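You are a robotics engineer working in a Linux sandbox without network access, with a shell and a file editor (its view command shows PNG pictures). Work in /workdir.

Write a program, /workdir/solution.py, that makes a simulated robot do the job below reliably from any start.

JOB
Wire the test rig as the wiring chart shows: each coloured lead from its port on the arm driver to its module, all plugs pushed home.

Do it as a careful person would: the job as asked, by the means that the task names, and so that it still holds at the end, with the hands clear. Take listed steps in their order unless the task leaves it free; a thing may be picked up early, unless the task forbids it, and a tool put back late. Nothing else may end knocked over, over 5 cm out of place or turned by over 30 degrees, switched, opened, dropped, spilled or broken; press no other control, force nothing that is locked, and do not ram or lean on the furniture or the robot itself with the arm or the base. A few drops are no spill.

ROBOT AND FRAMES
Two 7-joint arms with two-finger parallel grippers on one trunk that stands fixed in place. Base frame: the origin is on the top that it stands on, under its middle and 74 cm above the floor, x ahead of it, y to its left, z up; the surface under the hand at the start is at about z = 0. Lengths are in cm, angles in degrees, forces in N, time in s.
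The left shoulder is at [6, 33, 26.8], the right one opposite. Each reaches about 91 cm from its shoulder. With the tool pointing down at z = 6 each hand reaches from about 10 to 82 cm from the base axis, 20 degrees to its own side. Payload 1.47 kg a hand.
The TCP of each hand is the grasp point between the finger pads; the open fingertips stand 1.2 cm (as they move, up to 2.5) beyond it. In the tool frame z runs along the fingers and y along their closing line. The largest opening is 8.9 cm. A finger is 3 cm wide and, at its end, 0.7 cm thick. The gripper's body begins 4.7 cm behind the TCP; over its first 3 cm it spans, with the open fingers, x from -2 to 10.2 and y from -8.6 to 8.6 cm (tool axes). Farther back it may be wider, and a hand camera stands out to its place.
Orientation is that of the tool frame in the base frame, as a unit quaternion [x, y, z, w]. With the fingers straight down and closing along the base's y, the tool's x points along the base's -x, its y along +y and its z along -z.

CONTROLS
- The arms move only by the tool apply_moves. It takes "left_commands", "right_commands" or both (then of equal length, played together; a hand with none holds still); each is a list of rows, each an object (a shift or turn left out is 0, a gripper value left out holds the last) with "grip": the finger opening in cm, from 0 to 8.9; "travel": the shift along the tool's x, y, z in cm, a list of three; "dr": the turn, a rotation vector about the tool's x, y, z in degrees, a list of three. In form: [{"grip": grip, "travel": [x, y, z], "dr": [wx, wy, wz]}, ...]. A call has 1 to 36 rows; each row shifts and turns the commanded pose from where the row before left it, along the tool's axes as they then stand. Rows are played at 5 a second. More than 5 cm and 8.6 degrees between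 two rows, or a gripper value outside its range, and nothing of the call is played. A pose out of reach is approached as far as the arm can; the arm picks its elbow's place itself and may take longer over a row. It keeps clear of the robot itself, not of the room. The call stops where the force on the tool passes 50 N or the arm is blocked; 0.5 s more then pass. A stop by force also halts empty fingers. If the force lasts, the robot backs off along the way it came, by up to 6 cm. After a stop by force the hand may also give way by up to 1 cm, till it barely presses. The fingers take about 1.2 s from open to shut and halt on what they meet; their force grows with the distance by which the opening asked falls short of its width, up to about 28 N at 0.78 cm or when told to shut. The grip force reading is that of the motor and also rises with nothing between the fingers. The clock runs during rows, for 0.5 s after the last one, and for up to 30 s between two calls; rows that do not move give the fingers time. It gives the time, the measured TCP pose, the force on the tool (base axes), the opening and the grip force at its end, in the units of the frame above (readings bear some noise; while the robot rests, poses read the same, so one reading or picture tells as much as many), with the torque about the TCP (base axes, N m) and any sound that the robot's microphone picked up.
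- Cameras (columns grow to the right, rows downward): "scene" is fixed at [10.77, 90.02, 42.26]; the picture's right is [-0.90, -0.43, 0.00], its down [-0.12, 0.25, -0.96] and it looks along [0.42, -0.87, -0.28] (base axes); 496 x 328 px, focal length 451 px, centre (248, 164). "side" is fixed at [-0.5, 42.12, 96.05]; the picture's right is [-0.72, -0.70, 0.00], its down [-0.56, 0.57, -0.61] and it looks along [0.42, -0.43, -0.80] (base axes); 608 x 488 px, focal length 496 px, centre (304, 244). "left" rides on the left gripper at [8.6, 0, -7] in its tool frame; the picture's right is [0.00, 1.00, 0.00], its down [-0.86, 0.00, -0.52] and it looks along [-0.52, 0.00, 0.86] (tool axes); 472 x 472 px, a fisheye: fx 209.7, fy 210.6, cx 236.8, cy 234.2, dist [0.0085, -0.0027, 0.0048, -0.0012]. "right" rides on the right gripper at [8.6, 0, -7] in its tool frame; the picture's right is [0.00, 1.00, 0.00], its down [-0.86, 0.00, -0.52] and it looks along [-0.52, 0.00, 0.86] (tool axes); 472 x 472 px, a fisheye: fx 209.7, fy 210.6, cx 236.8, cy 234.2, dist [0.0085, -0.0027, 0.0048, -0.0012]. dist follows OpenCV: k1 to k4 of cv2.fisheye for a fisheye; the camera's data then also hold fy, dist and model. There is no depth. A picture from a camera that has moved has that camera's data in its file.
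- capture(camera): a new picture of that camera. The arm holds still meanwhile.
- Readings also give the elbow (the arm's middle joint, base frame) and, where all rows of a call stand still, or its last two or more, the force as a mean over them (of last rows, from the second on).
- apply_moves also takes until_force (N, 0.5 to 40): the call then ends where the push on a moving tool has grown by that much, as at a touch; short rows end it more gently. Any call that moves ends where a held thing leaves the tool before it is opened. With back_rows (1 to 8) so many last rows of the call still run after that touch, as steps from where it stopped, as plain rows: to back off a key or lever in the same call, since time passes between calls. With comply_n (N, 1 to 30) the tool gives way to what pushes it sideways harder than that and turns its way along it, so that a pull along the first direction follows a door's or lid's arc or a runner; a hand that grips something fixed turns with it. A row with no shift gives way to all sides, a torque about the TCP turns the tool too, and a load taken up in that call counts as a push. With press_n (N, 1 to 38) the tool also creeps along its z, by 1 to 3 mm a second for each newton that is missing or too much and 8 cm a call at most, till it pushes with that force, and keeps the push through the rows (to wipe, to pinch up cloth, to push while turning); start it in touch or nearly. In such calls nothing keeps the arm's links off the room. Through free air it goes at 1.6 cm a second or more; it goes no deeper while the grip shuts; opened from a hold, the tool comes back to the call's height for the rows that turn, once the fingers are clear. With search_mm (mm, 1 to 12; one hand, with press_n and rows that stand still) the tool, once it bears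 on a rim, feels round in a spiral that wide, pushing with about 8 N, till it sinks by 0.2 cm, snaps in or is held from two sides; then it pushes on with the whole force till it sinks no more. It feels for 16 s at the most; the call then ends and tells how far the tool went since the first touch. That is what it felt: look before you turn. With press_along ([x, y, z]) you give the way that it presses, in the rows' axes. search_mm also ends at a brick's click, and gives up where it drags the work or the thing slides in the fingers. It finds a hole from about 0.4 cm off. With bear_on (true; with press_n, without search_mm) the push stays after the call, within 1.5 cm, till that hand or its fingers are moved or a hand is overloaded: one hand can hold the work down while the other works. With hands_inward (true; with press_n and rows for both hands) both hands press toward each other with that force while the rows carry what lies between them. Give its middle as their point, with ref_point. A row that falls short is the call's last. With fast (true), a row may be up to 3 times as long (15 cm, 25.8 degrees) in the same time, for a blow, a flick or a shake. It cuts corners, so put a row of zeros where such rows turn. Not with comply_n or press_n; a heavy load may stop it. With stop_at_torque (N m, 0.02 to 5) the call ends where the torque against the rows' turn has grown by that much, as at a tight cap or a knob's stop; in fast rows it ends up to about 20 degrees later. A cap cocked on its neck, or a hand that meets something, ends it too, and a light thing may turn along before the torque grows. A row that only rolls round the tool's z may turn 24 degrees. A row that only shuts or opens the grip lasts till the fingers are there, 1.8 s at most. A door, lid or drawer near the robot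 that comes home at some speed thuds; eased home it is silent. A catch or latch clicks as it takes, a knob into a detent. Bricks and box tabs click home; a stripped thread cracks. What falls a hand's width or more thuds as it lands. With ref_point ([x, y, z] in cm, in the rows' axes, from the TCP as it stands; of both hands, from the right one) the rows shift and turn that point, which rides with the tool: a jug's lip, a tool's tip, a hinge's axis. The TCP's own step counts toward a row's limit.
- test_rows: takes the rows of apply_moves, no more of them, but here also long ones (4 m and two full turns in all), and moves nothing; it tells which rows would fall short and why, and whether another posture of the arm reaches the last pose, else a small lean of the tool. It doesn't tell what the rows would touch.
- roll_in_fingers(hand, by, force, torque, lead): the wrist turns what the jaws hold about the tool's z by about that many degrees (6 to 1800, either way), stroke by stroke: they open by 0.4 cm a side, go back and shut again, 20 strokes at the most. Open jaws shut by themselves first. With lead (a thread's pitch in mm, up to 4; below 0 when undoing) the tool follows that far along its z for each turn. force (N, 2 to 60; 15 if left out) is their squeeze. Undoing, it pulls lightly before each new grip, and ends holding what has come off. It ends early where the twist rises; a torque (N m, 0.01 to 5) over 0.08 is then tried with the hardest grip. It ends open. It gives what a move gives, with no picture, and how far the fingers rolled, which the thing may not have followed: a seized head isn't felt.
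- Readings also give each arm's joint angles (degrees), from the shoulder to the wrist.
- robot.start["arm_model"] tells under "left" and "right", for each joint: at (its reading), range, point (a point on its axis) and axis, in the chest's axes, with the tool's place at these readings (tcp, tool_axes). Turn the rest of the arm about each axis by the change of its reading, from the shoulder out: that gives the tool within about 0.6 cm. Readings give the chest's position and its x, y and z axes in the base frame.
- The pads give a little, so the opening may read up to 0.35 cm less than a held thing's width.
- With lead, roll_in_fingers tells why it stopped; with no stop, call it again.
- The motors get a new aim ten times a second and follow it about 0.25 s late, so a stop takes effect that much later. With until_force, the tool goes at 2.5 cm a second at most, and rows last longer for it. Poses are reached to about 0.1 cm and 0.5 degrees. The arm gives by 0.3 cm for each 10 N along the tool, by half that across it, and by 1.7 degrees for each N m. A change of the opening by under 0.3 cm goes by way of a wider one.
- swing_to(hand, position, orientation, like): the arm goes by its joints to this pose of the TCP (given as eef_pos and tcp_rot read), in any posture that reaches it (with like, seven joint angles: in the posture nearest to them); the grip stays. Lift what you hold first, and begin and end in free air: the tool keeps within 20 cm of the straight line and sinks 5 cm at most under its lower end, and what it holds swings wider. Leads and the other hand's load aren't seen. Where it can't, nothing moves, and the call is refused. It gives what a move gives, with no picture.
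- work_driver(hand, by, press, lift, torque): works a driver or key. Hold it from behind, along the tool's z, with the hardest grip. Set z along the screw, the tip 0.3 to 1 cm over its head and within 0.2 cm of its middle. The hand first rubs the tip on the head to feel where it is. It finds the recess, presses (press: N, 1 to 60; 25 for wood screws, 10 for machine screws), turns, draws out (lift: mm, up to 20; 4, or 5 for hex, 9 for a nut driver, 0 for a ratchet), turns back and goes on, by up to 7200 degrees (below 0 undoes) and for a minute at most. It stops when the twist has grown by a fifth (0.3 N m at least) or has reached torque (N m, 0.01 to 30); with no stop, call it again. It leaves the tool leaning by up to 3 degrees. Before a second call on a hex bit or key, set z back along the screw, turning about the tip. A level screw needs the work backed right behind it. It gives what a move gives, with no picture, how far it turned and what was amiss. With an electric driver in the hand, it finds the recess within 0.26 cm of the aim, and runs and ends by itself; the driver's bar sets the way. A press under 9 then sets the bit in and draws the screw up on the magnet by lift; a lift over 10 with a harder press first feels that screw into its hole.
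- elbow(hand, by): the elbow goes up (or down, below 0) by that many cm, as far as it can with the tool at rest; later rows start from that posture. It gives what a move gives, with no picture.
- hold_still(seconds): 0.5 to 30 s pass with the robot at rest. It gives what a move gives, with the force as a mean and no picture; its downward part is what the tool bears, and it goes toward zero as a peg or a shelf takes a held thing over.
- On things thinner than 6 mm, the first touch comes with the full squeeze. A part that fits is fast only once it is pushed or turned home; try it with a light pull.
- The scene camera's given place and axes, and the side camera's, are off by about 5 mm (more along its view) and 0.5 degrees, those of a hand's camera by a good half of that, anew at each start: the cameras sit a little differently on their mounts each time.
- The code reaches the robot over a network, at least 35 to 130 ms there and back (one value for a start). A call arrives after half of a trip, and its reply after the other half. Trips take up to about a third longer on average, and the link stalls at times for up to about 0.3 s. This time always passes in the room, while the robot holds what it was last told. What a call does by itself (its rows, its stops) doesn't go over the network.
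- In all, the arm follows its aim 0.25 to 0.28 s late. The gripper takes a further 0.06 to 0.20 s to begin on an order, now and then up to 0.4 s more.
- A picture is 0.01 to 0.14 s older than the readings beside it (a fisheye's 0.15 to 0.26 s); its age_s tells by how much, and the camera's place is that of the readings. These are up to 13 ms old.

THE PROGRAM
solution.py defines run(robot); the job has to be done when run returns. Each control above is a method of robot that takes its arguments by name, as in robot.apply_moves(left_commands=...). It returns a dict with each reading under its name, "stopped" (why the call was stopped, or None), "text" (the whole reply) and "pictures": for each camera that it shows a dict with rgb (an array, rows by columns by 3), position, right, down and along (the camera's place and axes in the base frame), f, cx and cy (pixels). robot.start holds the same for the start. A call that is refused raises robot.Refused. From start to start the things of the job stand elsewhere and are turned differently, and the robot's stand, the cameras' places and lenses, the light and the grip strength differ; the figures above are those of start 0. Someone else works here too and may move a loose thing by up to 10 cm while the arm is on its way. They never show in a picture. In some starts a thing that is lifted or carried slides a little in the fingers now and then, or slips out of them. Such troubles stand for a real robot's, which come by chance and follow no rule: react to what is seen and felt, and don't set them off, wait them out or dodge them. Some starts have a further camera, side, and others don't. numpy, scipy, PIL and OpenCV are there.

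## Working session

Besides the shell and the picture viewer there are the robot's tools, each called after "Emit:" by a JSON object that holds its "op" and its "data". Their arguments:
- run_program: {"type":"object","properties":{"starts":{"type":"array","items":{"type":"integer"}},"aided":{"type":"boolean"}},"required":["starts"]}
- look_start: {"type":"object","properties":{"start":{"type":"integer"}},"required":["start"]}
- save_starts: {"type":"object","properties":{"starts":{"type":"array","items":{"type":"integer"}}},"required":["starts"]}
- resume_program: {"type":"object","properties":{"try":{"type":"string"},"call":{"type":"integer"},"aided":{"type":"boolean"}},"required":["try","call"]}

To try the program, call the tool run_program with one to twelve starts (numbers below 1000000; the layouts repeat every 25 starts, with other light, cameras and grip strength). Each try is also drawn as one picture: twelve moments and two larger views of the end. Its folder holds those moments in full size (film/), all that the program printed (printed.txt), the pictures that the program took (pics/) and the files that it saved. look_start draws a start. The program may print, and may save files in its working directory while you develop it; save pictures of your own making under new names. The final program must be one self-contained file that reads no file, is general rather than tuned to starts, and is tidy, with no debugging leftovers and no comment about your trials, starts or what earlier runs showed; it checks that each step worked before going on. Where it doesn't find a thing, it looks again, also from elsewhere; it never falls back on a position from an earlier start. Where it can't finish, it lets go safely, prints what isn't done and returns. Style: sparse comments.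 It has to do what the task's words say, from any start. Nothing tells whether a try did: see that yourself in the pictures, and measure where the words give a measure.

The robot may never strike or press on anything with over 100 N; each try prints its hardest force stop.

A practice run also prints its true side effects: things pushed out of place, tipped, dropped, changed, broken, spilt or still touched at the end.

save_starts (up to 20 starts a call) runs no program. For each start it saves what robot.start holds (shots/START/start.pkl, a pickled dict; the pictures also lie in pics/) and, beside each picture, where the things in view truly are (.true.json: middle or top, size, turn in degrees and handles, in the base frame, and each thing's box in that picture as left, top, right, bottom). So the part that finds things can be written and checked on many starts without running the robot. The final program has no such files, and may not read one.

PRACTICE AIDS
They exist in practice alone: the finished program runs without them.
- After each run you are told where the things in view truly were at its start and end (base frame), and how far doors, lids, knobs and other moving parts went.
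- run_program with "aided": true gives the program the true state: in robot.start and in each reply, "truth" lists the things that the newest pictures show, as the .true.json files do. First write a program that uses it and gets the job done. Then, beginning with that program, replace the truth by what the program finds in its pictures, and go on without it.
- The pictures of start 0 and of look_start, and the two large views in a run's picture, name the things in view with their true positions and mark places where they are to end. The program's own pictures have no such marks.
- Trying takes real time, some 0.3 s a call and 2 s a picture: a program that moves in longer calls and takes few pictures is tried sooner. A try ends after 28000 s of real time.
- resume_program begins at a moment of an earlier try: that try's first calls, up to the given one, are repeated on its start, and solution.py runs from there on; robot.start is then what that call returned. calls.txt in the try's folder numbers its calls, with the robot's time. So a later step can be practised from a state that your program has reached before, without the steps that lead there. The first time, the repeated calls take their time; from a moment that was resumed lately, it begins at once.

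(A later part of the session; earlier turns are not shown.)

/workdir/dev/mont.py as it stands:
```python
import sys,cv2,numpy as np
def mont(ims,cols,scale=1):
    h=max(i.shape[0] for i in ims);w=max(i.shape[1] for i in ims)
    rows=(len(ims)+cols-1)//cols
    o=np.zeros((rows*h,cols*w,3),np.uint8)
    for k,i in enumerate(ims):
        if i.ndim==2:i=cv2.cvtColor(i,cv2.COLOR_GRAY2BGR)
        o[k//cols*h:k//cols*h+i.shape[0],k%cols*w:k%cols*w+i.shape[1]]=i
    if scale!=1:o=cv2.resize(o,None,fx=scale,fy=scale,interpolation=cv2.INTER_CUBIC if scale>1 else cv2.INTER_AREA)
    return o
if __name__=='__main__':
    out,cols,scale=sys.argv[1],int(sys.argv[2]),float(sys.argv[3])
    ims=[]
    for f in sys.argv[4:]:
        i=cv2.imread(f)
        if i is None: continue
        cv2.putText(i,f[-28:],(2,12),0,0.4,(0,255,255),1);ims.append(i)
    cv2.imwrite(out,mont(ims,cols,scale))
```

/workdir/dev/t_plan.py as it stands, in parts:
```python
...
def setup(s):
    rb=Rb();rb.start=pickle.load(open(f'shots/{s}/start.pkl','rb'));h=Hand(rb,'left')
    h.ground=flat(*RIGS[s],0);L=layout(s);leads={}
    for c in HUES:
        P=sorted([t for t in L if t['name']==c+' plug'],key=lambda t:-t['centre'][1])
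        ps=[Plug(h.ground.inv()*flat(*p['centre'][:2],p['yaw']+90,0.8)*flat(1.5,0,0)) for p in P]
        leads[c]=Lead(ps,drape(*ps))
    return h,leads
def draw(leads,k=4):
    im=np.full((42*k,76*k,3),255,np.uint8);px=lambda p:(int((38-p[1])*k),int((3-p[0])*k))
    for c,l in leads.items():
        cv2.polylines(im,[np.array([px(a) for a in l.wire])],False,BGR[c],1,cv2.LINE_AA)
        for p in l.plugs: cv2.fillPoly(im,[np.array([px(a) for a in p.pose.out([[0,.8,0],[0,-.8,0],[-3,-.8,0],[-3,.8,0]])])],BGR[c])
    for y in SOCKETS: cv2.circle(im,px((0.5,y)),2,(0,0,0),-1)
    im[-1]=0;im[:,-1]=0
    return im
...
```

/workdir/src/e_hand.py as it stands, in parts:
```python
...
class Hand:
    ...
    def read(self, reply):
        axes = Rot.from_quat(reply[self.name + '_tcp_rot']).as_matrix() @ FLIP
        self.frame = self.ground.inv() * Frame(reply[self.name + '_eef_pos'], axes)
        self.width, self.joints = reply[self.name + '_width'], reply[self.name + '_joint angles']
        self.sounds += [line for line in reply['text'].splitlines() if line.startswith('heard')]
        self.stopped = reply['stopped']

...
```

```bash
cd /workdir; cat src/f_grasp.py src/g_plan.py
```

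```text
JAWS, PINCH = 2.8, 1.8  # openings to go round a plug and round a wire


def gripper_outline():
    h = np.arange(-TIPS, 9, 0.4)
    x = np.interp(h, [1.2, 1.7, 3, 4.2, 4.3], [1.5, 1.3, 0.9, 0.7, 2])
    y = np.interp(h, [-TIPS, 1.2, 1.7, 3, 3.8, 4.3, 4.5], [0.75, 0.9, 1.3, 2.6, 4, 4.9, 5.7]) + JAWS / 2
    camera = list(itertools.product((-7, -11.5), (-3, 3), (4.7,)))
    return np.concatenate([np.c_[i * x, j * y, h] for i in (1, -1) for j in (1, -1)] + [camera])


OUTLINE = gripper_outline()


def rig_gap(points):
    """Least distance of the points from the rig: its base plate, its boxes and what stands on the modules."""
    x, y, z = points[:, 0], abs(points[:, 1]), points[:, 2]
    solids = [np.maximum(-0.3 - x, z - 1.2), np.maximum(-x, z - BOX_TOP), np.max([1 - x, z - 12.5, 11.5 - y], 0)]
    return np.maximum(np.min(solids, 0), y - RIG_HALF - 1).min()


def finger_gap(frame, opening, balls):
    """Least distance of the balls from the room that the fingers sweep as they come down and shut."""
    p = frame.into(balls[:, :3])
    return (np.max([abs(p[:, 0]) - 1.5, abs(p[:, 1]) - opening / 2 - 0.8, -TIPS - p[:, 2]], 0) - balls[:, 3]).min()


def feasible(hand, frame):
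    return hand.reaches(frame) and (frame.o[0] < -13 or rig_gap(frame.out(OUTLINE)) > 0.2)


# How far behind the plug's front the fingers take it, their lean to its tail, their tips' height over its axis,
# and whether the hand faces backwards.
GRASPS = [(1.95, 0, -0.3, 0), (2.4, 0, -0.3, 0), (2.4, 15, -0.22, 0), (2.9, 0, -0.3, 0), (2.9, 15, -0.22, 0),
          (1.95, 0, 0.05, 0), (2.4, 15, 0.15, 0), (1.95, 25, 0.03, 1), (1.7, -15, -0.22, 0), (1.95, 0, -0.3, 1)]


def grasp_frame(plug, grasp):
    back, lean, rise, backwards = grasp
    return posed(*plug.out([-back, 0, 0]) + rise * UP, plug.yaw, lean) * posed(0, 0, TIPS, 180 * backwards)


def awkwardness(hand, plug):
    """The cost, in moves, of the trouble that the rig and the arm's reach give in taking this plug."""
    for n, cost in ((0, 0), (4, 0.3), (7, 1), (8, 1)):
        if plug.quality and feasible(hand, grasp_frame(plug.pose, GRASPS[n])):
            return cost + max(abs(plug.pose.yaw) - 40, 0) / 60
    return TUG


TUG = 3.  # the cost, in moves, of having to tug a plug free by its wire
SPOTS = [(x, side * y) for x in (-5, -9, -15) for y in (2.5, 7, 11, 15.5, 20, 24.5, 29) for side in (1, -1)]
BEZIER = np.array([[comb(5, k) * t ** k * (1 - t) ** (5 - k) for k in range(6)] for t in np.linspace(0, 1, 30)])
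ALONG = np.linspace(0, LENGTH, KNOTS)


def unit(v):
    return v / (np.linalg.norm(v) + 1e-9)


def drape(a, b):
    """The likely course of the wire between two plugs."""
    back_a, back_b = -a.pose.A[:, 0], -b.pose.A[:, 0]
    middle, across = (a.tail + b.tail) / 2, 8 * unit(b.tail - a.tail)
    taut = BEZIER @ [a.tail, a.tail + 5 * back_a, middle - across, middle + across, b.tail + 5 * back_b, b.tail]
    bulge = np.outer(BEZIER[:, 2] + BEZIER[:, 3], unit(back_a + back_b))
    depths = np.arange(0, 32, 4.)
    wire = resample(taut + bulge * np.interp(LENGTH, span(taut + depths[:, None, None] * bulge), depths))
    falls = [p.tail[2] - (0.1 if p.socket is None else 0.21) * s for p, s in ((a, ALONG), (b, ALONG[::-1]))]
    wire[:, 2] = np.maximum(np.max(falls, 0), WIRE)
    return wire


def relaxed(plug, other):
    """A loose plug turns till its wire leaves it about as a free bow would."""
    if plug.socket is not None:
        return plug
    chord, yaw = other.tail - plug.tail, plug.pose.yaw
    bow = np.interp(np.linalg.norm(chord), [7, 17, 25, 31, LENGTH], [95, 83, 60, 42, 0])
    off = min((wrap(np.degrees(np.arctan2(chord[1], chord[0])) + 180 + s * bow - yaw) for s in (1, -1)), key=abs)
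    return Plug(flat(*plug.pose.o[:2], yaw + off - np.clip(off, -10, 10), HALF), None, plug.quality)


class Lead:
    """Two plugs and the wire from the first to the second, as seen or (with no wire given) as foreseen."""

    def __init__(self, plugs, wire=None, loop=np.empty((0, 3))):
        self.plugs, self.seen, self.loop = plugs, wire is not None, loop
        self.wire = wire if self.seen else drape(*plugs)

    @cached_property
    def balls(self):
        x, y, z = np.r_[self.wire, self.loop].T
        return np.r_[np.c_[x, y, np.where(z < 0.5, WIRE, z), np.full(len(z), WIRE)], self.plugs[0].balls, self.plugs[1].balls]

    def beyond(self, end, length=5.):
        """The lead's balls without one plug and the given length of its wire."""
        along = np.linspace(0, span(self.wire), KNOTS)[::1 - 2 * end]
        return np.r_[self.balls[:KNOTS + len(self.loop)][np.r_[along, [LENGTH] * len(self.loop)] > length], self.plugs[1 - end].balls]

    def flips(self, end, y):
        """Whether this plug passes its partner on the way to y."""
        return (y - self.plugs[1 - end].pose.o[1]) * (self.plugs[end].pose.o[1] - self.plugs[1 - end].pose.o[1]) < 0

    def after(self, end, goal):
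        """The lead with one plug taken to a socket or a spot, and the cost of the strain that puts on it."""
        old, other = self.plugs[end], self.plugs[1 - end]
        new = Plug(flat(*goal, 0, HALF)) if isinstance(goal, tuple) else Plug(Frame(socket_at(goal)), goal)
        chord = (new.pose.o - other.pose.o) * [1, 1, 0]
        apart = np.linalg.norm(chord)
        if other.socket is None:
            strain = max(apart - 29, 0) * 0.25
            if apart > 33:
                other = Plug(other.pose + unit(chord) * (apart - 33), None, other.quality)
        else:
            strain = max(apart - 28, 0) * 0.4 + max(apart - 32, 0) * 3
        strain += max(6 - abs(chord[1]), 0) * 0.4
        if self.flips(end, new.pose.o[1]):
            strain += 2.5 if None in (new.socket, other.socket) else 0.6
        if new.socket is None:
            strain += 0.3 + max(5 - np.linalg.norm(new.pose.o - old.pose.o), 0)
        for _ in range(2):
            new, other = relaxed(new, other), relaxed(other, new)
        return Lead((other, new) if end else (new, other)), strain


def crowding(plug, balls, sure):
    """How surely (0 to 1) the balls are in the fingers' way at this plug: the raised ones, and all of them."""
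    p = plug.pose.into(balls[:, :3])
    gaps = np.maximum(abs(p[:, 0] + 1.8) - 1.7, abs(p[:, 1]) - 2.2) - balls[:, 3]
    margin, soft = (0, 0.1) if sure else (0.2, 0.6)
    raised = gaps[balls[:, 2] > 0.55].min(initial=9)
    return [0.5 - 0.5 * np.tanh((gap - margin) / soft / 2) for gap in (raised, raised if sure else gaps.min() + 0.5)]


class Planner:
    """Orders the moves so that no plug gets buried under a wire or is lifted from beneath one.

    A move is (colour, end, goal), the goal being a socket or a spot to lay the plug down for the time being.
    """

    def __init__(self, hand, leads, wiring, home, tries):
        self.leads, self.wiring, self.home, self.tries = leads, wiring, home, tries
        self.rng = np.random.default_rng(0)
        self.awkward = lru_cache(None)(lambda plug: awkwardness(hand, plug))
        self.after, self.crowded, self.crossed = map(lru_cache(None), (Lead.after, self.crowded, self.crossed))

    @staticmethod
    def crowded(lead, end, other):
        return crowding(lead.plugs[end], lead.beyond(end) if other is lead else other.balls, lead.seen and other.seen)

    @staticmethod
    def crossed(lead, other):
        return [(i, j, lead.wire[i, 2] < other.wire[j, 2]) for i, j in zip(*crossings(lead.wire, other.wire))]

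    def hooks(self, lead, end, stamps, other, others_stamps):
        """How badly another wire lies over this one; the part near a plug that was moved later lies on top."""
        def layer(stamps, knot):
            return max(stamps[0] * (knot < 42), stamps[1] * (knot > 18))
        return sum(1 - 0.8 * abs(end - i / KNOTS) for i, j, lower in self.crossed(lead, other)
                   if (layer(stamps, i), not lower) < (layer(others_stamps, j), True))

    def cost(self, plan):
        leads, stamps, total = dict(self.leads), {c: [0, 0] for c in self.leads}, 0.
        for n, (colour, end, goal) in enumerate(plan, 1):
            lead = leads[colour]
            moved, strain = self.after(lead, end, goal)
            way = abs(moved.plugs[end].middle[1] - lead.plugs[end].middle[1])
            trouble = self.awkward(lead.plugs[end])
            total += 1 + strain + way / 200 + self.tries[colour, end] * (0.5 * 0.7 ** n + 0.7 * isinstance(goal, tuple))
            for c, other in leads.items():
                trouble += TUG * self.crowded(lead, end, other)[max(stamps[c]) > stamps[colour][end]]
                if c != colour:
                    loose = any(p.socket is None for p in other.plugs)
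                    total += self.hooks(lead, end, stamps[colour], other, stamps[c]) * (1 + way / 10) * (1 if loose else 0.4)
                    if isinstance(goal, tuple):
                        total += np.dot(self.crowded(moved, end, other), (TUG, 0.5))
            total += min(trouble, TUG + 0.2 * trouble)
            leads[colour], stamps[colour][end] = moved, n
        return total

    def mended(self, plan):
        """The plan with one last move into a fitting socket for each plug that isn't home, and none after it."""
        goals = {}
        for colour, lead in self.leads.items():
            def agreement(sockets):
                return sum(2 * (lead.plugs[e].socket == s) + ((colour, e, s) in plan) for e, s in enumerate(sockets))
            for end, socket in enumerate(max(itertools.permutations(self.wiring[colour]), key=agreement)):
                if not (lead.plugs[end].socket == socket and socket in self.home):
                    goals[colour, end] = socket
        moves = []
        for colour, end, goal in plan:
            if (colour, end) in goals:
                moves.append((colour, end, goal if isinstance(goal, tuple) else goals.pop((colour, end))))
        return moves + [(*plug, socket) for plug, socket in goals.items()]

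    def varied(self, plan):
        plan, pick = list(plan), self.rng.integers
        n, kind = pick(len(plan)), pick(10)
        colour, end, goal = plan[n]
        spot = colour, end, SPOTS[pick(len(SPOTS))]
        if kind < 3:
            plan.insert(pick(len(plan)), plan.pop(n))
        elif kind < 5:
            rest = [m for m in plan if m[0] != colour]
            n = pick(len(rest) + 1)
            plan = rest[:n] + [m for m in plan if m[0] == colour] + rest[n:]
        elif kind < 6:
            plan = [(c, e, sum(self.wiring[c]) - g if c == colour and not isinstance(g, tuple) else g) for c, e, g in plan]
        elif isinstance(goal, tuple):
            plan[n:n + 1] = [spot] if kind < 9 else []
        elif kind < 8:
            plan.insert(pick(n + 1), spot)
        return self.mended(plan)

    def improve(self, plan, steps):
        """Simulated annealing, starting from the plan so far."""
        best = plan = self.mended(plan)
        least = cost = self.cost(plan)
        for heat in np.geomspace(1.2, 0.1, steps if plan else 0):
            trial = self.varied(plan)
            if (new := self.cost(trial)) < cost + heat * self.rng.exponential():
                plan, cost = trial, new
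                if cost < least - 0.05:
                    best, least = plan, cost
        return best
```

```bash
cd /workdir; cat src/c_plug.py src/d_bench.py
```

```text
def plug_parts():
    """Corner points of the plug's convex parts: body, strain relief, start of the wire."""
    r = 0.29
    rounds = [np.array(d) / np.linalg.norm(d) for d in itertools.product((0, 1), repeat=3) if any(d)]
    body = [c * ([BODY / 2 - r, HALF - r, HALF - r] + r * d) - [BODY / 2, 0, 0]
            for c in np.array(list(itertools.product((-1, 1), repeat=3))) for d in rounds]
    a = np.linspace(0, 2 * np.pi, 10, endpoint=False)

    def ring(x, radius):
        return np.c_[np.full(len(a), x), radius * np.cos(a), radius * np.sin(a)]
    return [np.array(body), np.r_[ring(-BODY, 0.49), ring(-TAIL, 0.26)], np.r_[ring(-TAIL, WIRE), ring(-TAIL - 0.8, WIRE)]]


PARTS = plug_parts()


def silhouette(view, eye, plug, pixels, parts=PARTS):
    """How far pixels lie outside the plug's outline, the outline's normal there and its point on the plug."""
    found = []
    for part in parts:
        uv = view.pixel(plug.out(part), eye)
        a = cv2.convexHull(uv.astype(np.float32), returnPoints=False)[:, 0]
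        b = np.append(a[1:], a[0])
        edge = uv[b] - uv[a]
        length = np.maximum(np.hypot(*edge.T), 1e-9)
        normal = edge[:, ::-1] * [1, -1] / length[:, None]
        beyond = pixels @ normal.T - (uv[a] * normal).sum(1)
        k = beyond.argmax(1)
        t = np.clip(((pixels - uv[a[k]]) * edge[k]).sum(1) / length[k] ** 2, 0, 1)[:, None]
        found.append(np.column_stack([beyond[np.arange(len(k)), k], normal[k], part[a[k]] * (1 - t) + part[b[k]] * t]))
    found = np.array(found)
    found = found[found[..., 0].argmin(0), np.arange(len(pixels))]
    return found[:, 0], found[:, 1:3], found[:, 3:]


def plug_window(view, colour, plug, margin, held):
    """Usable pixels on and around the plug, with their share of its colour."""
    uv = view.pixel(plug.out(np.concatenate(PARTS[:2])))
    lo, hi = np.clip([uv.min(0) - margin, uv.max(0) + margin + 1], 0, len(view.gray)).astype(int)
    pixels = grid(np.arange(lo[0], hi[0]), np.arange(lo[1], hi[1]), 0)[..., :2].reshape(-1, 2)
    u, v = pixels.astype(int).T
    usable = silhouette(view, view.pose(), plug, pixels, PARTS[:2])[0] < margin
    whole = usable.sum()
    usable &= sum(view.colours[c][v, u] for c in HUES if c != colour) < 0.3
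    if not held:
        usable &= view.clear[v, u] > 0
    if usable.sum() > max(30, 0.55 * whole):
        return view, view.pose(), pixels[usable], view.colours[colour][v, u][usable]


def fit_plug(views, colour, guess, spread, margins=(6, 3), held=False):
    """Fit the plug's silhouette, starting at guess.

    spread: how far x, y, z, yaw, pitch and roll may be expected to differ from it (0: fixed).
    Gives the pose and the overlap of model and picture (0 to 1) in each view that shows the plug.
    """
    scale = np.diag(spread)[np.array(spread) > 0]
    step = np.zeros(len(scale))

    def place(step):
        x = step @ scale
        return guess * flat(-BODY / 2, 0, 0) * Frame(x[:3], turn(*x[3:])) * flat(BODY / 2, 0, 0)

    def drawn(distance, soft):
        return 1 / (1 + np.exp(np.clip(4 * (distance + 0.18) / soft, -20, 20)))

    for margin in margins:
        windows = [w for v in views if (w := plug_window(v, colour, place(step), margin, held))]
        if not windows:
            return place(step), []
        soft = margin / 2.2
        for _ in range(10):
            plug, nudged = place(step), [place(step + d) for d in np.eye(len(step)) * 0.01]
            normal_matrix, pull = np.eye(len(step)) * 0.25, -0.25 * step
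            for view, eye, pixels, seen in windows:
                distance, normal, point = silhouette(view, eye, plug, pixels)
                model = drawn(distance, soft)
                uv = view.pixel(np.array([p.out(point) for p in [plug] + nudged]), eye)
                slope = ((uv[1:] - uv[0]) * normal).sum(-1) * (400 / soft * model * (1 - model))
                weighted = slope / np.hypot(1, (seen - model) / 0.3)
                normal_matrix += weighted @ slope.T
                pull += weighted @ (seen - model)
            change = np.clip(np.linalg.solve(normal_matrix, pull), -1, 1)
            step += change
            if abs(change).max() < 0.012 * margin:
                break
    plug = place(step)
    models = [(drawn(silhouette(view, eye, plug, pixels)[0], 1.), seen) for view, eye, pixels, seen in windows]
    return plug, [np.minimum(*m).sum() / max(np.maximum(*m).sum(), 1) for m in models]


class Plug:
    def __init__(self, pose, socket=None, quality=1.):
        self.pose, self.socket, self.quality = pose, socket, quality
        self.middle, self.tail = pose.out([[-BODY / 2, 0, 0], [-TAIL, 0, 0]])

    @cached_property
    def balls(self):
        """Centres and radii of balls that fill the plug."""
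        return np.c_[self.pose.out(np.outer([-0.6, -1.2, -1.8, -2.4, -3.5], [1, 0, 0])), [HALF] * 4 + [0.4]]


def span(path):
    return np.linalg.norm(np.diff(path, axis=-2), axis=-1).sum(-1)


def distances(path):
    return np.r_[0, np.cumsum(np.linalg.norm(np.diff(path, axis=0), axis=1))]


def resample(path):
    along = distances(path)
    return np.column_stack([np.interp(np.linspace(0, along[-1], KNOTS), along, x) for x in path.T])


def crossings(a, b):
    """Indices of the segments of path a and of path b that cross as seen from above."""
    def straddles(p, q):
        d = np.diff(p, axis=0)
        side = np.outer(d[:, 0], q[:, 1]) - np.outer(d[:, 1], q[:, 0]) > (d[:, 0] * p[1:, 1] - d[:, 1] * p[1:, 0])[:, None]
        return side[:, 1:] != side[:, :-1]
    return np.nonzero(straddles(a, b) & straddles(b, a).T)


def seamless(view):
    """The view's colour shares in layers, without the grey seams where two colours blend."""
    layers, square = np.dstack(list(view.colours.values())), np.ones((3, 3), np.uint8)
    near = cv2.dilate(layers, square, iterations=2) > 0.5
    seam = cv2.morphologyEx(layers.sum(2), cv2.MORPH_CLOSE, square) - layers.sum(2)
    return layers + near * (seam * (near.sum(2) > 1) / 2)[..., None]


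class Bench:
    """The leads before the rig, carved out of several views.

    plugs[colour] holds the plugs found, wires[colour] points along the wire from the first of them on,
    and loops[colour] the points of any curl that this way cuts off.
    """
    RES, LOW, SHAPE = np.array([0.25, 0.25, 0.3]), np.array([-42, -44, 0.2]), (168, 353, 24)

    def __init__(self, views, seated):
        self.views, self.seated = views, seated
        cells = np.indices(self.SHAPE, np.int16).reshape(3, -1).T
        least, count = np.ones(len(cells), np.float32), np.zeros(len(cells), np.int16)
        shares = np.zeros((len(cells), len(HUES)), np.float32)
        for view in views:
            blurred = cv2.GaussianBlur(seamless(view), (5, 5), 0.8)
            seen = view.sample(self.where(cells), np.where(view.clear[..., None], blurred, np.float32(99)))
            total = seen @ np.ones(len(HUES), np.float32)
            cells, least, shares, count, seen, total = (a[total > 0.15] for a in (cells, least, shares, count, seen, total))
            shown = total < 1.5
            least, shares, count = np.minimum(least, total), shares + seen * shown[:, None], count + shown
        cells, least, shares, count = (a[count >= 2] for a in (cells, least, shares, count))
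        self.plugs, self.wires, self.loops = {}, {}, {}
        for colour, share in zip(HUES, shares.T):
            own = (share > 0.33 * shares.sum(1)) & (share > 0.7)
            score = np.zeros(self.SHAPE, np.float32)
            score[tuple(cells.T)] = np.where(own, least * np.minimum(share / count + 0.3, 1), 0.02)
            self.plugs[colour] = self.find_plugs(colour, score > 0.25)
            top, spots = self.from_above(score)
            wire = self.wires[colour] = self.trace(self.plugs[colour], top, spots)
            spots = spots[(top > 0.35) & (wire is not None and span(wire) < LENGTH - 4)]
            known = [*([] if wire is None else wire), *(b[:3] for p in self.plugs[colour] for b in p.balls), UP]
            self.loops[colour] = spots[cdist(spots[:, :2], np.array(known)[:, :2]).min(1) > 1.5]
        self.sort_crossings()

    @property
    def complete(self):
        return all(len(self.plugs[c]) == 2 for c in HUES)

    def where(self, cells):
        return self.LOW + cells * self.RES

    def find_plugs(self, colour, filled):
        cells = np.argwhere(filled)
        points = self.where(cells)
        found = []
        for s in range(len(SOCKETS)):
            home = Frame(socket_at(s))
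            expected = self.seated.get(s) == colour
            if (abs(home.into(points) - [-BODY / 2, 0, 0]) < [BODY / 2, HALF, HALF]).all(1).sum() > (100 if expected else 200):
                pose, overlap = fit_plug(self.views, colour, home, (0.5, 0, 0, 0, 0, 0))
                if overlap and np.median(overlap) > (0.5 if expected else 0.72):
                    found.append(Plug(pose, s, np.median(overlap)))
        ball = np.linalg.norm((np.moveaxis(np.indices((5, 5, 3)), 0, -1) - [2, 2, 1]) * self.RES, axis=-1) < 0.62
        names = ndi.label(ndi.binary_erosion(filled, ball, mask=filled), np.ones((3, 3, 3)))[0][tuple(cells.T)]
        blobs = [points[names == n] for n in range(1, names.max(initial=0) + 1)]
        for blob in sorted(blobs, key=lambda b: abs(np.log(len(b) / 200)) + (abs(b[0, 1]) > RIG_HALF + 3)):
            for _ in range(3):
                for plug in found:
                    blob = blob[~(abs(plug.pose.into(blob) - [-2, 0, 0]) < [2.8, 1.2, 1.6]).all(1)]
                if not 12 < len(blob) < 2000 or sum(p.quality > 0.85 or p.socket is not None for p in found) > 1:
                    break
                apart = np.linalg.norm(blob - blob.mean(0), axis=1)
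                part = np.linalg.norm(blob - blob[apart.argmax()], axis=1) < (2.6 if apart.max() > 2.2 else 9)
                plug = self.fit_loose(colour, blob[part], points)
                if plug and all(np.linalg.norm(p.middle - plug.middle) > 1.4 for p in found):
                    found.append(plug)
                blob = blob[~part]
        return sorted(found, key=lambda p: (p.socket is None, -p.quality))[:2]

    def fit_loose(self, colour, core, points):
        middle = core.mean(0)
        wire = points[abs(np.linalg.norm(points - middle, axis=1) - 3.8) < 0.8] - middle
        if len(wire) < 5:
            return None
        along = np.linalg.svd((core - middle)[:, :2], full_matrices=False)[2][0]
        yaw = np.degrees(np.arctan2(along[1], along[0])) + 180 * ((wire[:, :2] @ along).mean() > 0)
        best = Plug(Frame(), None, 0.)
        for by in (0, 180, 60, 300, 120, 240):
            guess = flat(*middle[:2], yaw + by, max(HALF, middle[2] - 0.3)) * flat(BODY / 2, 0, 0)
            pose, overlap = fit_plug(self.views, colour, guess, (0.5, 0.5, 0.2, 15, 4, 4))
            plug = Plug(pose, None, np.median(overlap) if len(overlap) > 1 else 0.)
            if plug.quality > best.quality and plug.middle[2] > 0.4:
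                best = plug
            if best.quality > 0.86 or by == 180 and not 0.5 < best.quality < 0.8:
                break
        return best if best.quality > 0.72 else None

    def from_above(self, score):
        """Each column's best score, and its place at the height where its colour lies."""
        top, weight = score.max(2).ravel(), (score ** 4).reshape(-1, self.SHAPE[2]) + 1e-12
        level = weight @ np.arange(self.SHAPE[2]) / weight.sum(1)
        return top, self.where(np.c_[(*np.divmod(np.arange(top.size), self.SHAPE[1]), level)])

    def trace(self, plugs, top, spots):
        """The cheapest way over the colour's cells from one plug's tail to the other's, or as far as it leads."""
        index = np.arange(top.size).reshape(self.SHAPE[:2])
        toll = np.where(top > 0.1, 1 / (top + 0.1) ** 2, np.where(top > 0, 25, 200))
        for plug in plugs:
            body = flat(*plug.middle[:2], plug.pose.yaw).into(spots)
            toll[(abs(body[:, :2]) < [2, 1.2]).all(1) & (spots[:, 2] < plug.middle[2] + 2)] = 200
        links = [(index[:-1], index[1:], 1), (index[:, :-1], index[:, 1:], 1),
                 (index[:-1, :-1], index[1:, 1:], 1.41), (index[:-1, 1:], index[1:, :-1], 1.41)]
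        a, b, far = np.hstack([np.reshape(np.broadcast_arrays(*link), (3, -1)) for link in links])
        a, b = a.astype(int), b.astype(int)
        graph = csr_matrix(((toll[a] + toll[b]) * far / 2, (a, b)), (top.size, top.size))

        def way(first, last=None):
            cost, before = dijkstra(graph, False, first, True)
            if last is None:
                rest = np.flatnonzero(before >= 0)
                steps = dijkstra(csr_matrix((np.ones(len(rest)), (before[rest], rest)), graph.shape), True, first)
                last = np.argmax(8 * steps - cost)
            path = [last]
            while path[-1] != first:
                path.append(before[path[-1]])
            return path[::-1]

        ends = [np.argmin(np.linalg.norm((spots - p.tail)[:, :2], axis=1)) for p in plugs]
        path = way(*ends) if ends else way(way(np.argmax(top * (abs(spots[:, 1]) < RIG_HALF)))[-1])
        if len(path) < 10:
            return None if len(plugs) < 2 else resample(np.array([p.tail for p in plugs]))
        points, sure = spots[path], top[path] > 0.3
        sure[[0, -1]] = True
        for k, plug in zip((0, -1), plugs):
            points[k] = plug.tail
        points[:, 2] = ndi.median_filter(np.interp(range(len(path)), np.flatnonzero(sure), points[sure, 2]), 7, mode='nearest')
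        return resample(ndi.gaussian_filter1d(points, 1.5, axis=0, mode='nearest'))

    def sort_crossings(self):
        """Where two wires cross at about one height, the one whose colour shows there lies on top."""
        for pair in itertools.combinations([c for c in HUES if self.wires[c] is not None], 2):
            wires = [self.wires[c] for c in pair]
            for knots in zip(*crossings(*wires)):
                near = [w[max(k - 1, 0):k + 3] for w, k in zip(wires, knots)]
                if abs(near[0][:, 2].mean() - near[1][:, 2].mean()) < 0.7:
                    lines = [resample(n) for n in near]
                    shown = [sum(v.sample(line, v.colours[c]).min() for v in self.views if v.shows(line).all())
                             for c, line in zip(pair, lines)]
                    upper, lower = near if shown[0] > shown[1] else near[::-1]
                    lower[:, 2] = max(WIRE, min(lower[:, 2].mean(), upper[:, 2].mean() - 2 * WIRE))
                    upper[:, 2] = np.maximum(upper[:, 2], lower[0, 2] + 2 * WIRE)
```

```bash
cd /workdir; cat dev/hook.py dev/sum.sh dev/logs.py dev/t_plan.py; cat /tmp/p.py; ls runs; nproc; free -g
```

```text
import pickle,time,sys,traceback
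np.set_printoptions(precision=2,suppress=True,linewidth=200)
LOG=[];T0=time.time();CLOCK=[0];SURV=[];LIMIT=1200
def say(*a): print('%4.0f/%5.1f'%(time.time()-T0,CLOCK[0]),*a)
def fp(f): return '(%.2f %.2f %.2f y%.0f p%.1f)'%(*f.o,f.yaw,f.pitch)
def _look(self):
    self.read(self.robot.hold_still(seconds=0.5))
    r=self.robot.capture(camera=self.name)
    tags=[f.name for f in traceback.extract_stack()[-5:-1]]
    LOG.append(dict(pic=r['pictures'][self.name],width=self.width,frame=(self.frame.o,self.frame.A),ground=(self.ground.o,self.ground.A),tags=tags,truth=r.get('truth'),mount=self.mount.copy(),clock=CLOCK[0]))
    if CLOCK[0]>LIMIT: raise Stuck('debug time limit')
    v=View(r['pictures'][self.name],self.mount,self.width,self.ground);v.n=len(LOG)-1
    return v
Hand.look=_look
_read=Hand.read
def read(self,reply):
    _read(self,reply);CLOCK[0]=reply['clock']
    ex=[l for l in reply['text'].splitlines() if not l.startswith(('left_','right_','clock','chest','left joints','right joints','stops so far','picture','arm_model')) and l.strip()]
    ex=[e.replace('the commanded pose','cp').replace('the force on the tool changed by as much as was asked','FORCE')[:130] for e in ex if not(e.endswith('as far as the arm can: row 1') and False)]
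    if ex and CLOCK[0]>0: say('      #',self.name,ex,fp(self.frame),np.round(self.joints),reply[self.name+'_contact_force'],self.width)
Hand.read=read
def trace(owner,name,fmt=lambda r,*a,**k:repr(r)):
    g=globals() if owner is None else None
    f=g[name] if g else getattr(owner,name)
    def w(*a,**k):
        r=f(*a,**k)
        t=fmt(r,*a,**k)
        if t: say(name,t)
        return r
    if g: g[name]=w
    else: setattr(owner,name,w)
def fmtplan(plan): return ' '.join('%s%d>%s'%(c[0],e,str(g).replace(' ','')) for c,e,g in plan)
trace(None,'find_rig',lambda r,*a:fp(r[0])+' %.2f'%r[1])
trace(None,'adjust',lambda r,*a:fp(r[0])+' %d %s'%(r[1],a[2]) if a[3]<0.5 else '')
trace(None,'read_chart')
def _fit(r,views,colour,guess,spread,*a,**k):
    if sys._getframe(2).f_code.co_name in('take','check_hold'): return '  #%d %s d=%s'%(views[0].n,fp(r[0]),fp(guess.inv()*r[0]))+str(np.array(r[1]))
trace(None,'fit_plug',_fit)
def _bench(r,b,views,seated):
    SURV.append(([v.n for v in views],dict(seated)))
    return 'S%d %s'%(len(SURV)-1,b.complete)+''.join('\n        %-6s'%c+' | '.join('%s %s q%.2f'%(p.socket,fp(p.pose),p.quality) for p in b.plugs[c])+(' L=%.1f'%span(b.wires[c]) if b.wires[c] is not None else '') for c in HUES)
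trace(Bench,'__init__',_bench)
trace(Planner,'improve',lambda r,s,*a:'%.1f (%.1f) %s'%(s.cost(r),s.cost(r[:1]),fmtplan(r)))
trace(Job,'ways',lambda r,*a:str(r[:2]))
for n in('take','carry','check_hold','press','insert','push_home','tug'):
    trace(Job,n,lambda r,s,*a,**k:'%s hand %s %s w=%.2f %s'%(r,fp(s.hand.frame),np.round(s.hand.joints).astype(int),s.hand.width,'plug '+fp(s.hand.frame*s.held) if s.held else ''))
trace(Job,'carry_out',lambda r,s,*a:'===== %s %s'%(a,r))
trace(Hand,'move',lambda r,s,*a,**k:'' if r or s.stopped else 'SHORT want %s got %s %s'%(fp(a[-1]),fp(s.frame),np.round(s.joints)))
_st=Hand.straighten
def straighten(self):
    j=self.joints;_st(self)
    if j is not self.joints: say('straighten',np.round(j),np.round(self.joints))
Hand.straighten=straighten
_run=run
def run(robot):
    try: _run(robot)
    except Exception: traceback.print_exc(file=sys.stdout)
    finally: pickle.dump(dict(log=LOG,surveys=SURV),open('log.pkl','wb'))
#!/bin/bash
grep -v "^        [a-z]" /workdir/runs/$1*/printed.txt | grep -v "fit_plug\|check_hold True\|take True\|carry True\|press True\|insert True\|__init__ S[0-9]* True\|heard: snap\|ways \[((1.95, 0, -0.3, 0)" | sed 's/left hand out of reach, approached as far as the arm can/OOR/; s/stopped in row \([0-9]*\) (left hand)/stop\1/; s/; cp now lies on the row.s line, as far along as the tool got//' | cut -c1-${2:-210}
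exec(open('dev/lib.py').read())
def load(run):
    d=pickle.load(open(glob.glob(f'runs/{run}*/log.pkl')[0],'rb'));last=d['log'][-1]
    V=[View(e['pic'],last['mount'],e['width'],Frame(*last['ground'])) for e in d['log']]
    return V,d['surveys'],d['log']
if __name__=='__main__' and sys.argv[0].endswith('logs.py'):
    V,S,log=load(sys.argv[1]);ims=[]
    for k in (map(int,sys.argv[2:]) if sys.argv[2:] else range(len(S))):
        t=time.time();b=Bench([V[n] for n in S[k][0]],S[k][1]);print(k,S[k][0],'%.1f'%(time.time()-t),b.complete);show(b)
        im=topview(b,6);cv2.putText(im,'S%d'%k,(5,20),0,0.7,(0,0,0),2);ims.append(im)
    cv2.imwrite('v/b.png',mont(ims,3))
exec(open('dev/lib.py').read());exec(open('dev/layouts.py').read().split("if __name__")[0])
WIRING={'yellow':(2,6),'red':(3,0),'green':(4,7),'blue':(5,1)}
class Rb: pass
def setup(s):
    rb=Rb();rb.start=pickle.load(open(f'shots/{s}/start.pkl','rb'));h=Hand(rb,'left')
    h.ground=flat(*RIGS[s],0);L=layout(s);leads={}
    for c in HUES:
        P=sorted([t for t in L if t['name']==c+' plug'],key=lambda t:-t['centre'][1])
        ps=[Plug(h.ground.inv()*flat(*p['centre'][:2],p['yaw']+90,0.8)*flat(1.5,0,0)) for p in P]
        leads[c]=Lead(ps,drape(*ps))
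    return h,leads
def draw(leads,k=4):
    im=np.full((42*k,76*k,3),255,np.uint8);px=lambda p:(int((38-p[1])*k),int((3-p[0])*k))
    for c,l in leads.items():
        cv2.polylines(im,[np.array([px(a) for a in l.wire])],False,BGR[c],1,cv2.LINE_AA)
        for p in l.plugs: cv2.fillPoly(im,[np.array([px(a) for a in p.pose.out([[0,.8,0],[0,-.8,0],[-3,-.8,0],[-3,.8,0]])])],BGR[c])
    for y in SOCKETS: cv2.circle(im,px((0.5,y)),2,(0,0,0),-1)
    im[-1]=0;im[:,-1]=0
    return im
def fmt(plan): return ' '.join('%s%d>%s'%(c[0],e,str(g).replace(' ','')) for c,e,g in plan)
RIGS={0: (42.5, 7.0), 1: (42.5, 7.0), 2: (42.5, 7.0), 3: (47.5, 12.0), 4: (47.5, 7.0), 5: (42.5, 7.3), 6: (46.8, 7.0), 7: (47.5, 12.0), 8: (42.5, 7.0), 9: (42.0, 7.2), 10: (42.5, 7.0), 11: (42.5, 7.0), 12: (42.5, 7.0), 13: (37.5, 7.0), 14: (42.5, 12.0), 15: (47.4, 12.0), 16: (47.5, 7.0), 17: (42.5, 7.0), 18: (37.5, 7.0), 19: (42.5, 7.0), 20: (42.9, 7.2), 21: (47.5, 12.0), 22: (47.5, 17.0), 23: (42.5, 7.0), 24: (42.5, 7.0)}
def parse(t):
    C={c[0]:c for c in HUES};return [(C[m[0]],int(m[1]),eval(m[3:])) for m in t.split()]
def strip(P,plan):
    L=dict(P.leads);row=[draw(L)];last=0
    for n,(c,e,g) in enumerate(plan):
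        L[c]=L[c].after(e,g)[0];im=draw(L);k=P.cost(plan[:n+1]);cv2.putText(im,'%s %.1f'%(fmt([(c,e,g)]),k-last),(5,160),0,0.45,(0,0,0));last=k;row.append(im)
    return row
exec(open('dev/t_plan.py').read())
ims=[]
for s in (0,3,8,13,22):
    h,leads=setup(s)
    for seed in (0,1):
        P=Planner(h,leads,WIRING,set(),Counter());P.rng=np.random.default_rng(seed);t=time.time();plan=P.improve([],9000)
        print(s,'%.1fs'%(time.time()-t),'%.2f'%P.cost(plan),fmt(plan))
    row=strip(P,plan)
    if s in(0,3): ims+=(row+[row[0]*0]*12)[:12]
cv2.imwrite('v/p.png',mont(ims,4))
003_start0
004_start0
005_start0
006_start11
006_start2
007_start11
008_start11
009_start15
010_start15
011_start3
012_start0
2
               total        used        free      shared  buff/cache   available
Mem:               3           0           3           0           0           3
Swap:              0           0           0
```

```bash
cd /workdir; dev/sum.sh 012 190 | head -120; cat dev/lib.py | head -60; cat dev/layouts.py
```

```text
   4/  5.7 straighten [  73.  -42.  -43.  128.  -27.   86. -139.] [  32.  -18.    2.  128.    0.   70. -147.]
   8/  8.1 find_rig (42.38 7.03 0.00 y0 p0.0) 0.78
  14/ 12.0 find_rig (42.31 6.90 0.00 y0 p0.0) 0.78
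  33/ 28.3 adjust (42.44 7.09 0.00 y0 p0.0) 14 [-0.01  0.05  0.04 -0.03  0.23  0.02]
  40/ 34.3 read_chart {'yellow': (2, 6), 'red': (3, 0), 'green': (4, 7), 'blue': (5, 1)}
  78/ 51.2 improve 17.7 (1.0) y0>2 y1>6 b1>5 r0>3 r1>0 g0>4 g1>7 b0>1
 112/ 89.2 carry_out ===== ('yellow', 0, 2) True
 138/104.3 improve 16.7 (1.0) y1>6 b1>5 r0>3 r1>0 g0>4 g1>7 b0>1
 173/132.6 carry_out ===== ('yellow', 1, 6) True
 204/147.6 improve 16.5 (2.1) b0>(-15,24.5) r0>3 r1>0 g0>4 g1>7 b0>1 b1>5
 227/173.1 carry_out ===== ('blue', 0, (-15, 24.5)) True
 230/176.6 straighten [ 52. -71. -57. 175. -56.  73. -96.] [  32.  -18.    1.  128.    1.   70. -147.]
 254/192.1 improve 14.9 (1.7) r0>3 r1>0 g0>4 g1>7 b0>1 b1>5
 289/221.9 carry_out ===== ('red', 0, 3) True
 320/236.9 improve 13.3 (2.1) r1>0 g0>4 g1>7 b0>1 b1>5
 365/276.3 carry_out ===== ('red', 1, 0) True
 387/291.4 improve 14.3 (2.3) g0>4 g1>7 b0>1 b1>5
 437/320.5 carry_out ===== ('green', 0, 4) True
 463/335.2 improve 14.7 (5.7) g1>(-9,11) g1>7 b0>1 b1>5
 463/335.2 ways []
 477/347.6       # left ["stop8: FORCE"] (-14.35 17.18 2.55 y33 p-0.1) [  36.  -17.  -19.  176.  -15.   22. -115.] [-1.3, -0.4, -0.4] 1.76
 500/356.3 tug None hand (-16.48 13.30 8.79 y14 p0.6) [  44  -37  -15  173  -14   43 -124] w=1.85 
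 500/356.3 carry_out ===== ('green', 1, (-9, 11)) False
 509/362.8 straighten [  34.   19.  -52.  113.   22.   87. -173.] [  31.  -18.    2.  128.    0.   70. -147.]
 529/373.8 improve 16.3 (9.2) g1>7 b0>1 b1>5
 529/373.8 ways []
 539/386.6       # left ["stop8: FORCE"] (-6.81 18.84 2.53 y32 p0.0) [  43.   -4.  -31.  163.   -6.   21. -130.] [0.9, 0.0, 0.0] 1.83
 558/395.8 tug None hand (-11.04 14.69 8.85 y-1 p0.7) [  45  -26  -25  166  -17   39 -145] w=1.83 
 558/395.8 carry_out ===== ('green', 1, 7) False
 566/402.6 straighten [  31.   17.  -48.  113.   20.   86. -172.] [  32.  -18.    1.  128.    0.   70. -147.]
 585/413.4 improve 12.1 (5.1) g1>7 b0>1 b1>5
 624/443.1 carry_out ===== ('green', 1, 7) True
 646/458.0 improve 6.0 (1.4) b0>1 b1>5
 677/484.7 carry_out ===== ('blue', 0, 1) True
 680/487.6 straighten [  66.  -14.  -49.  145.  -14.   48. -153.] [  32.  -18.    1.  128.    0.   70. -147.]
 700/504.0 improve 3.2 (3.2) b1>5
 700/504.0 ways [((1.7, -15, -0.22, 0), (-15, 2.5))]
 745/529.0       # left ['OOR: row 1'] (-15.93 3.18 8.86 y-55 p-15.5) [ -61.   16.  110.  146.  -19.   57. -171.] [7.3, -5.1, -2.2] 2.69
 747/529.8 carry_out ===== ('blue', 1, 5) True
 752/531.3       # left ['heard: pop'] (-15.90 3.16 23.91 y-55 p-15.1) [ -70.   33.  130.  132.  -22.   87. -164.] [0.3, -0.5, 0.5] 2.62
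 756/534.8 straighten [ -62.   17.  111.  146.  -20.   57. -170.] [  32.  -18.    1.  128.    0.   70. -147.]
 791/551.7 improve 12.5 (1.4) g0>4 y0>2 y1>6 b1>5 b0>1 r0>3 r1>0 g1>7
 810/576.3 press False hand (-2.23 -2.35 6.06 y-1 p-0.8) [  44   12   -5  133    2   36 -142] w=1.57 plug (0.13 -2.36 3.91 y-1 p-0.8)
 814/579.5 push_home True hand (-2.24 -2.37 11.97 y-1 p-0.5) [  44    4   -4  131    1   45 -142] w=2.59 
 814/579.5 carry_out ===== ('green', 0, 4) True
 841/594.3 improve 11.8 (1.9) y0>2 y1>6 b1>5 b0>1 r0>3 r1>0 g1>7
 891/626.4 carry_out ===== ('yellow', 0, 2) True
 926/642.1 improve 10.4 (1.7) y1>6 b1>5 b0>1 r0>3 r1>0 g1>7
 947/666.4 press False hand (-2.46 -15.32 6.06 y-6 p-1.0) [  38   26   13  112   -8   44 -130] w=1.65 plug (-0.07 -15.54 3.98 y-6 p-0.9)
 950/669.8 push_home True hand (-2.41 -15.30 12.10 y-5 p-0.9) [  37   20   15  110   -6   51 -131] w=2.60 
 950/669.8 carry_out ===== ('yellow', 1, 6) True
 984/685.2 improve 10.5 (1.7) b0>1 b1>5 r0>3 r1>0 g1>7
1002/708.1 press False hand (-2.15 15.43 5.99 y-0 p-0.8) [  17   -2    0  151    0   32 -164] w=1.58 plug (0.16 15.42 3.91 y-0 p-1.0)
1005/711.5 push_home True hand (-2.13 15.44 11.97 y-0 p-0.7) [  17  -11    0  148    0   44 -163] w=2.60 
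1005/711.5 carry_out ===== ('blue', 0, 1) True
1034/726.6 improve 9.4 (4.9) b1>5 r0>3 r1>0 g1>7
1034/726.6 ways [((2.9, 0, -0.3, 0), 5), ((2.9, 15, -0.22, 0), 5)]
1094/760.2 carry_out ===== ('blue', 1, 5) True
1099/764.4 straighten [ 157.  -26. -109.  123.  -28.   54. -116.] [  31.  -18.    2.  129.    1.   70. -147.]
1121/779.5 improve 4.9 (2.0) r0>3 r1>0 g1>7
1136/795.9 press False hand (-2.34 2.28 6.04 y-2 p-1.1) [  16    8   19  139   -3   34 -145] w=1.62 plug (0.10 2.21 3.91 y-2 p-0.9)
1139/799.4 push_home True hand (-2.28 2.28 12.10 y-2 p-0.9) [  15   -1   19  137    1   45 -148] w=2.61 
1139/799.4 carry_out ===== ('red', 0, 3) True
1162/814.4 improve 6.3 (1.7) r1>0 g1>7
1176/830.1 press False hand (-2.21 24.35 6.09 y2 p-1.5) [  23   -4  -21  153   -3   32 -173] w=1.59 plug (0.16 24.44 3.92 y2 p-1.3)
1179/833.5 push_home True hand (-2.21 24.30 12.11 y2 p-1.7) [  22  -14  -19  150   -6   45 -171] w=2.60 
1179/833.5 carry_out ===== ('red', 1, 0) True
1200/848.6 improve 2.5 (2.5) g1>7
1212/863.1 press False hand (-2.23 -24.58 6.13 y-1 p-1.4) [  51   39    6   90   -4   53 -123] w=1.59 plug (0.06 -24.59 3.95 y-1 p-0.9)
1217/868.3 push_home True hand (-2.18 -24.55 12.31 y-1 p-1.5) [  50   34    7   88   -3   59 -123] w=2.58 
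1217/868.3 carry_out ===== ('green', 1, 7) True
All leads are plugged in as the chart shows.
import glob,pickle,sys,time,json
sys.path.insert(0,'dev')
exec(''.join(open(f).read() for f in sorted(glob.glob('src/[a-y]_*.py'))))
from mont import mont
np.set_printoptions(precision=3,suppress=True,linewidth=160)
def tint(v):
    o=np.zeros(v.rgb.shape,np.float32)
    for n,c in zip(HUES,[(0,0,255),(0,255,255),(0,255,0),(255,100,0)]): o+=v.colours[n][...,None]*c
    o[v.clear==0]=o[v.clear==0]*0.5+v.rgb[v.clear==0][...,::-1]*0.3+40
    return np.clip(o,0,255).astype(np.uint8)
BGR={'red':(0,0,255),'yellow':(0,200,220),'green':(0,170,0),'blue':(255,100,0)}
def topview(b,k=9,wires=None):
    xs=np.arange(3,-40,-1/k);ys=np.arange(42,-42,-1/k)
    ims=[];
    P=grid(xs,ys,0.3)
    acc=np.zeros((len(xs),len(ys),3));w=np.zeros((len(xs),len(ys)))+1e-9
    for v in b.views:
        d=np.linalg.norm(P-v.pose().o,axis=-1);ww=v.shows(P)*(20/d)**30
        acc+=v.sample(P,v.rgb)[...,::-1]*ww[...,None];w+=ww
    im=(acc/w[...,None]*0.5+110).astype(np.uint8)
    px=lambda p:(int((42-p[1])*k),int((3-p[0])*k))
    for c in HUES:
        W=b.wires[c]
        if W is not None:
            for i in range(len(W)-1): cv2.line(im,px(W[i]),px(W[i+1]),BGR[c],1+int(W[i,2]>0.55)+int(W[i,2]>1.5)+int(W[i,2]>3))
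        for p in b.plugs[c]:
            q=p.pose.out([[0,.8,0],[0.9,0,0],[0,-.8,0],[-3,-.8,0],[-3,.8,0]])
            cv2.polylines(im,[np.array([px(a) for a in q])],True,BGR[c],2 if p.socket is not None else 1)
    for y in SOCKETS: cv2.circle(im,px((0.5,y)),3,(0,0,0),-1)
    return im
def show(b):
    for c in HUES:
        W=b.wires[c]
        print('  %-6s'%c,' | '.join('%s (%.2f %.2f %.2f) y%.0f p%.0f q%.2f'%(p.socket,*p.pose.o,p.pose.yaw,p.pose.pitch,p.quality) for p in b.plugs[c]),'L=%.1f'%np.linalg.norm(np.diff(W,axis=0),axis=1).sum() if W is not None else '')
import json,glob,numpy as np
def layout(s):
    th={}
    for f in glob.glob(f'shots/{s}/pics/*.true.json'):
        for t in json.load(open(f))['things']:
            th[(t['name'],tuple(t['centre']))]=t
    return list(th.values())
if __name__=='__main__':
    names=set()
    for s in range(25):
        L=layout(s);names|={t['name'] for t in L}
        o=''
        for c in('green','blue','yellow','red'):
            P=sorted([t for t in L if t['name']==c+' plug'],key=lambda t:-t['centre'][1])
            o+=' | '+c[0]+' '+' '.join('(%4.1f,%5.1f)'%tuple(p['centre'][:2]) for p in P)+' %3d'%(P[0]['yaw']+90)
        print('%2d'%s,o)
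    print(names)
```

View /workdir/start0/pics/000_side.png

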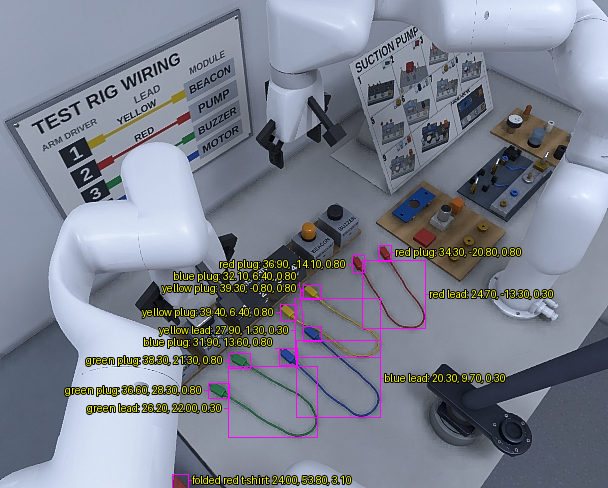

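```bash
cd /workdir; cat > /tmp/q.py <<'E'
exec(open('dev/t_plan.py').read())
ims=[]
for s in range(25):
    h,leads=setup(s);im=draw(leads);cv2.putText(im,str(s),(5,160),0,0.6,(0,0,0),2);ims.append(im)
cv2.imwrite('v/p.png',mont(ims,5))
E
python3 /tmp/q.py
```

```text
(no output)
```

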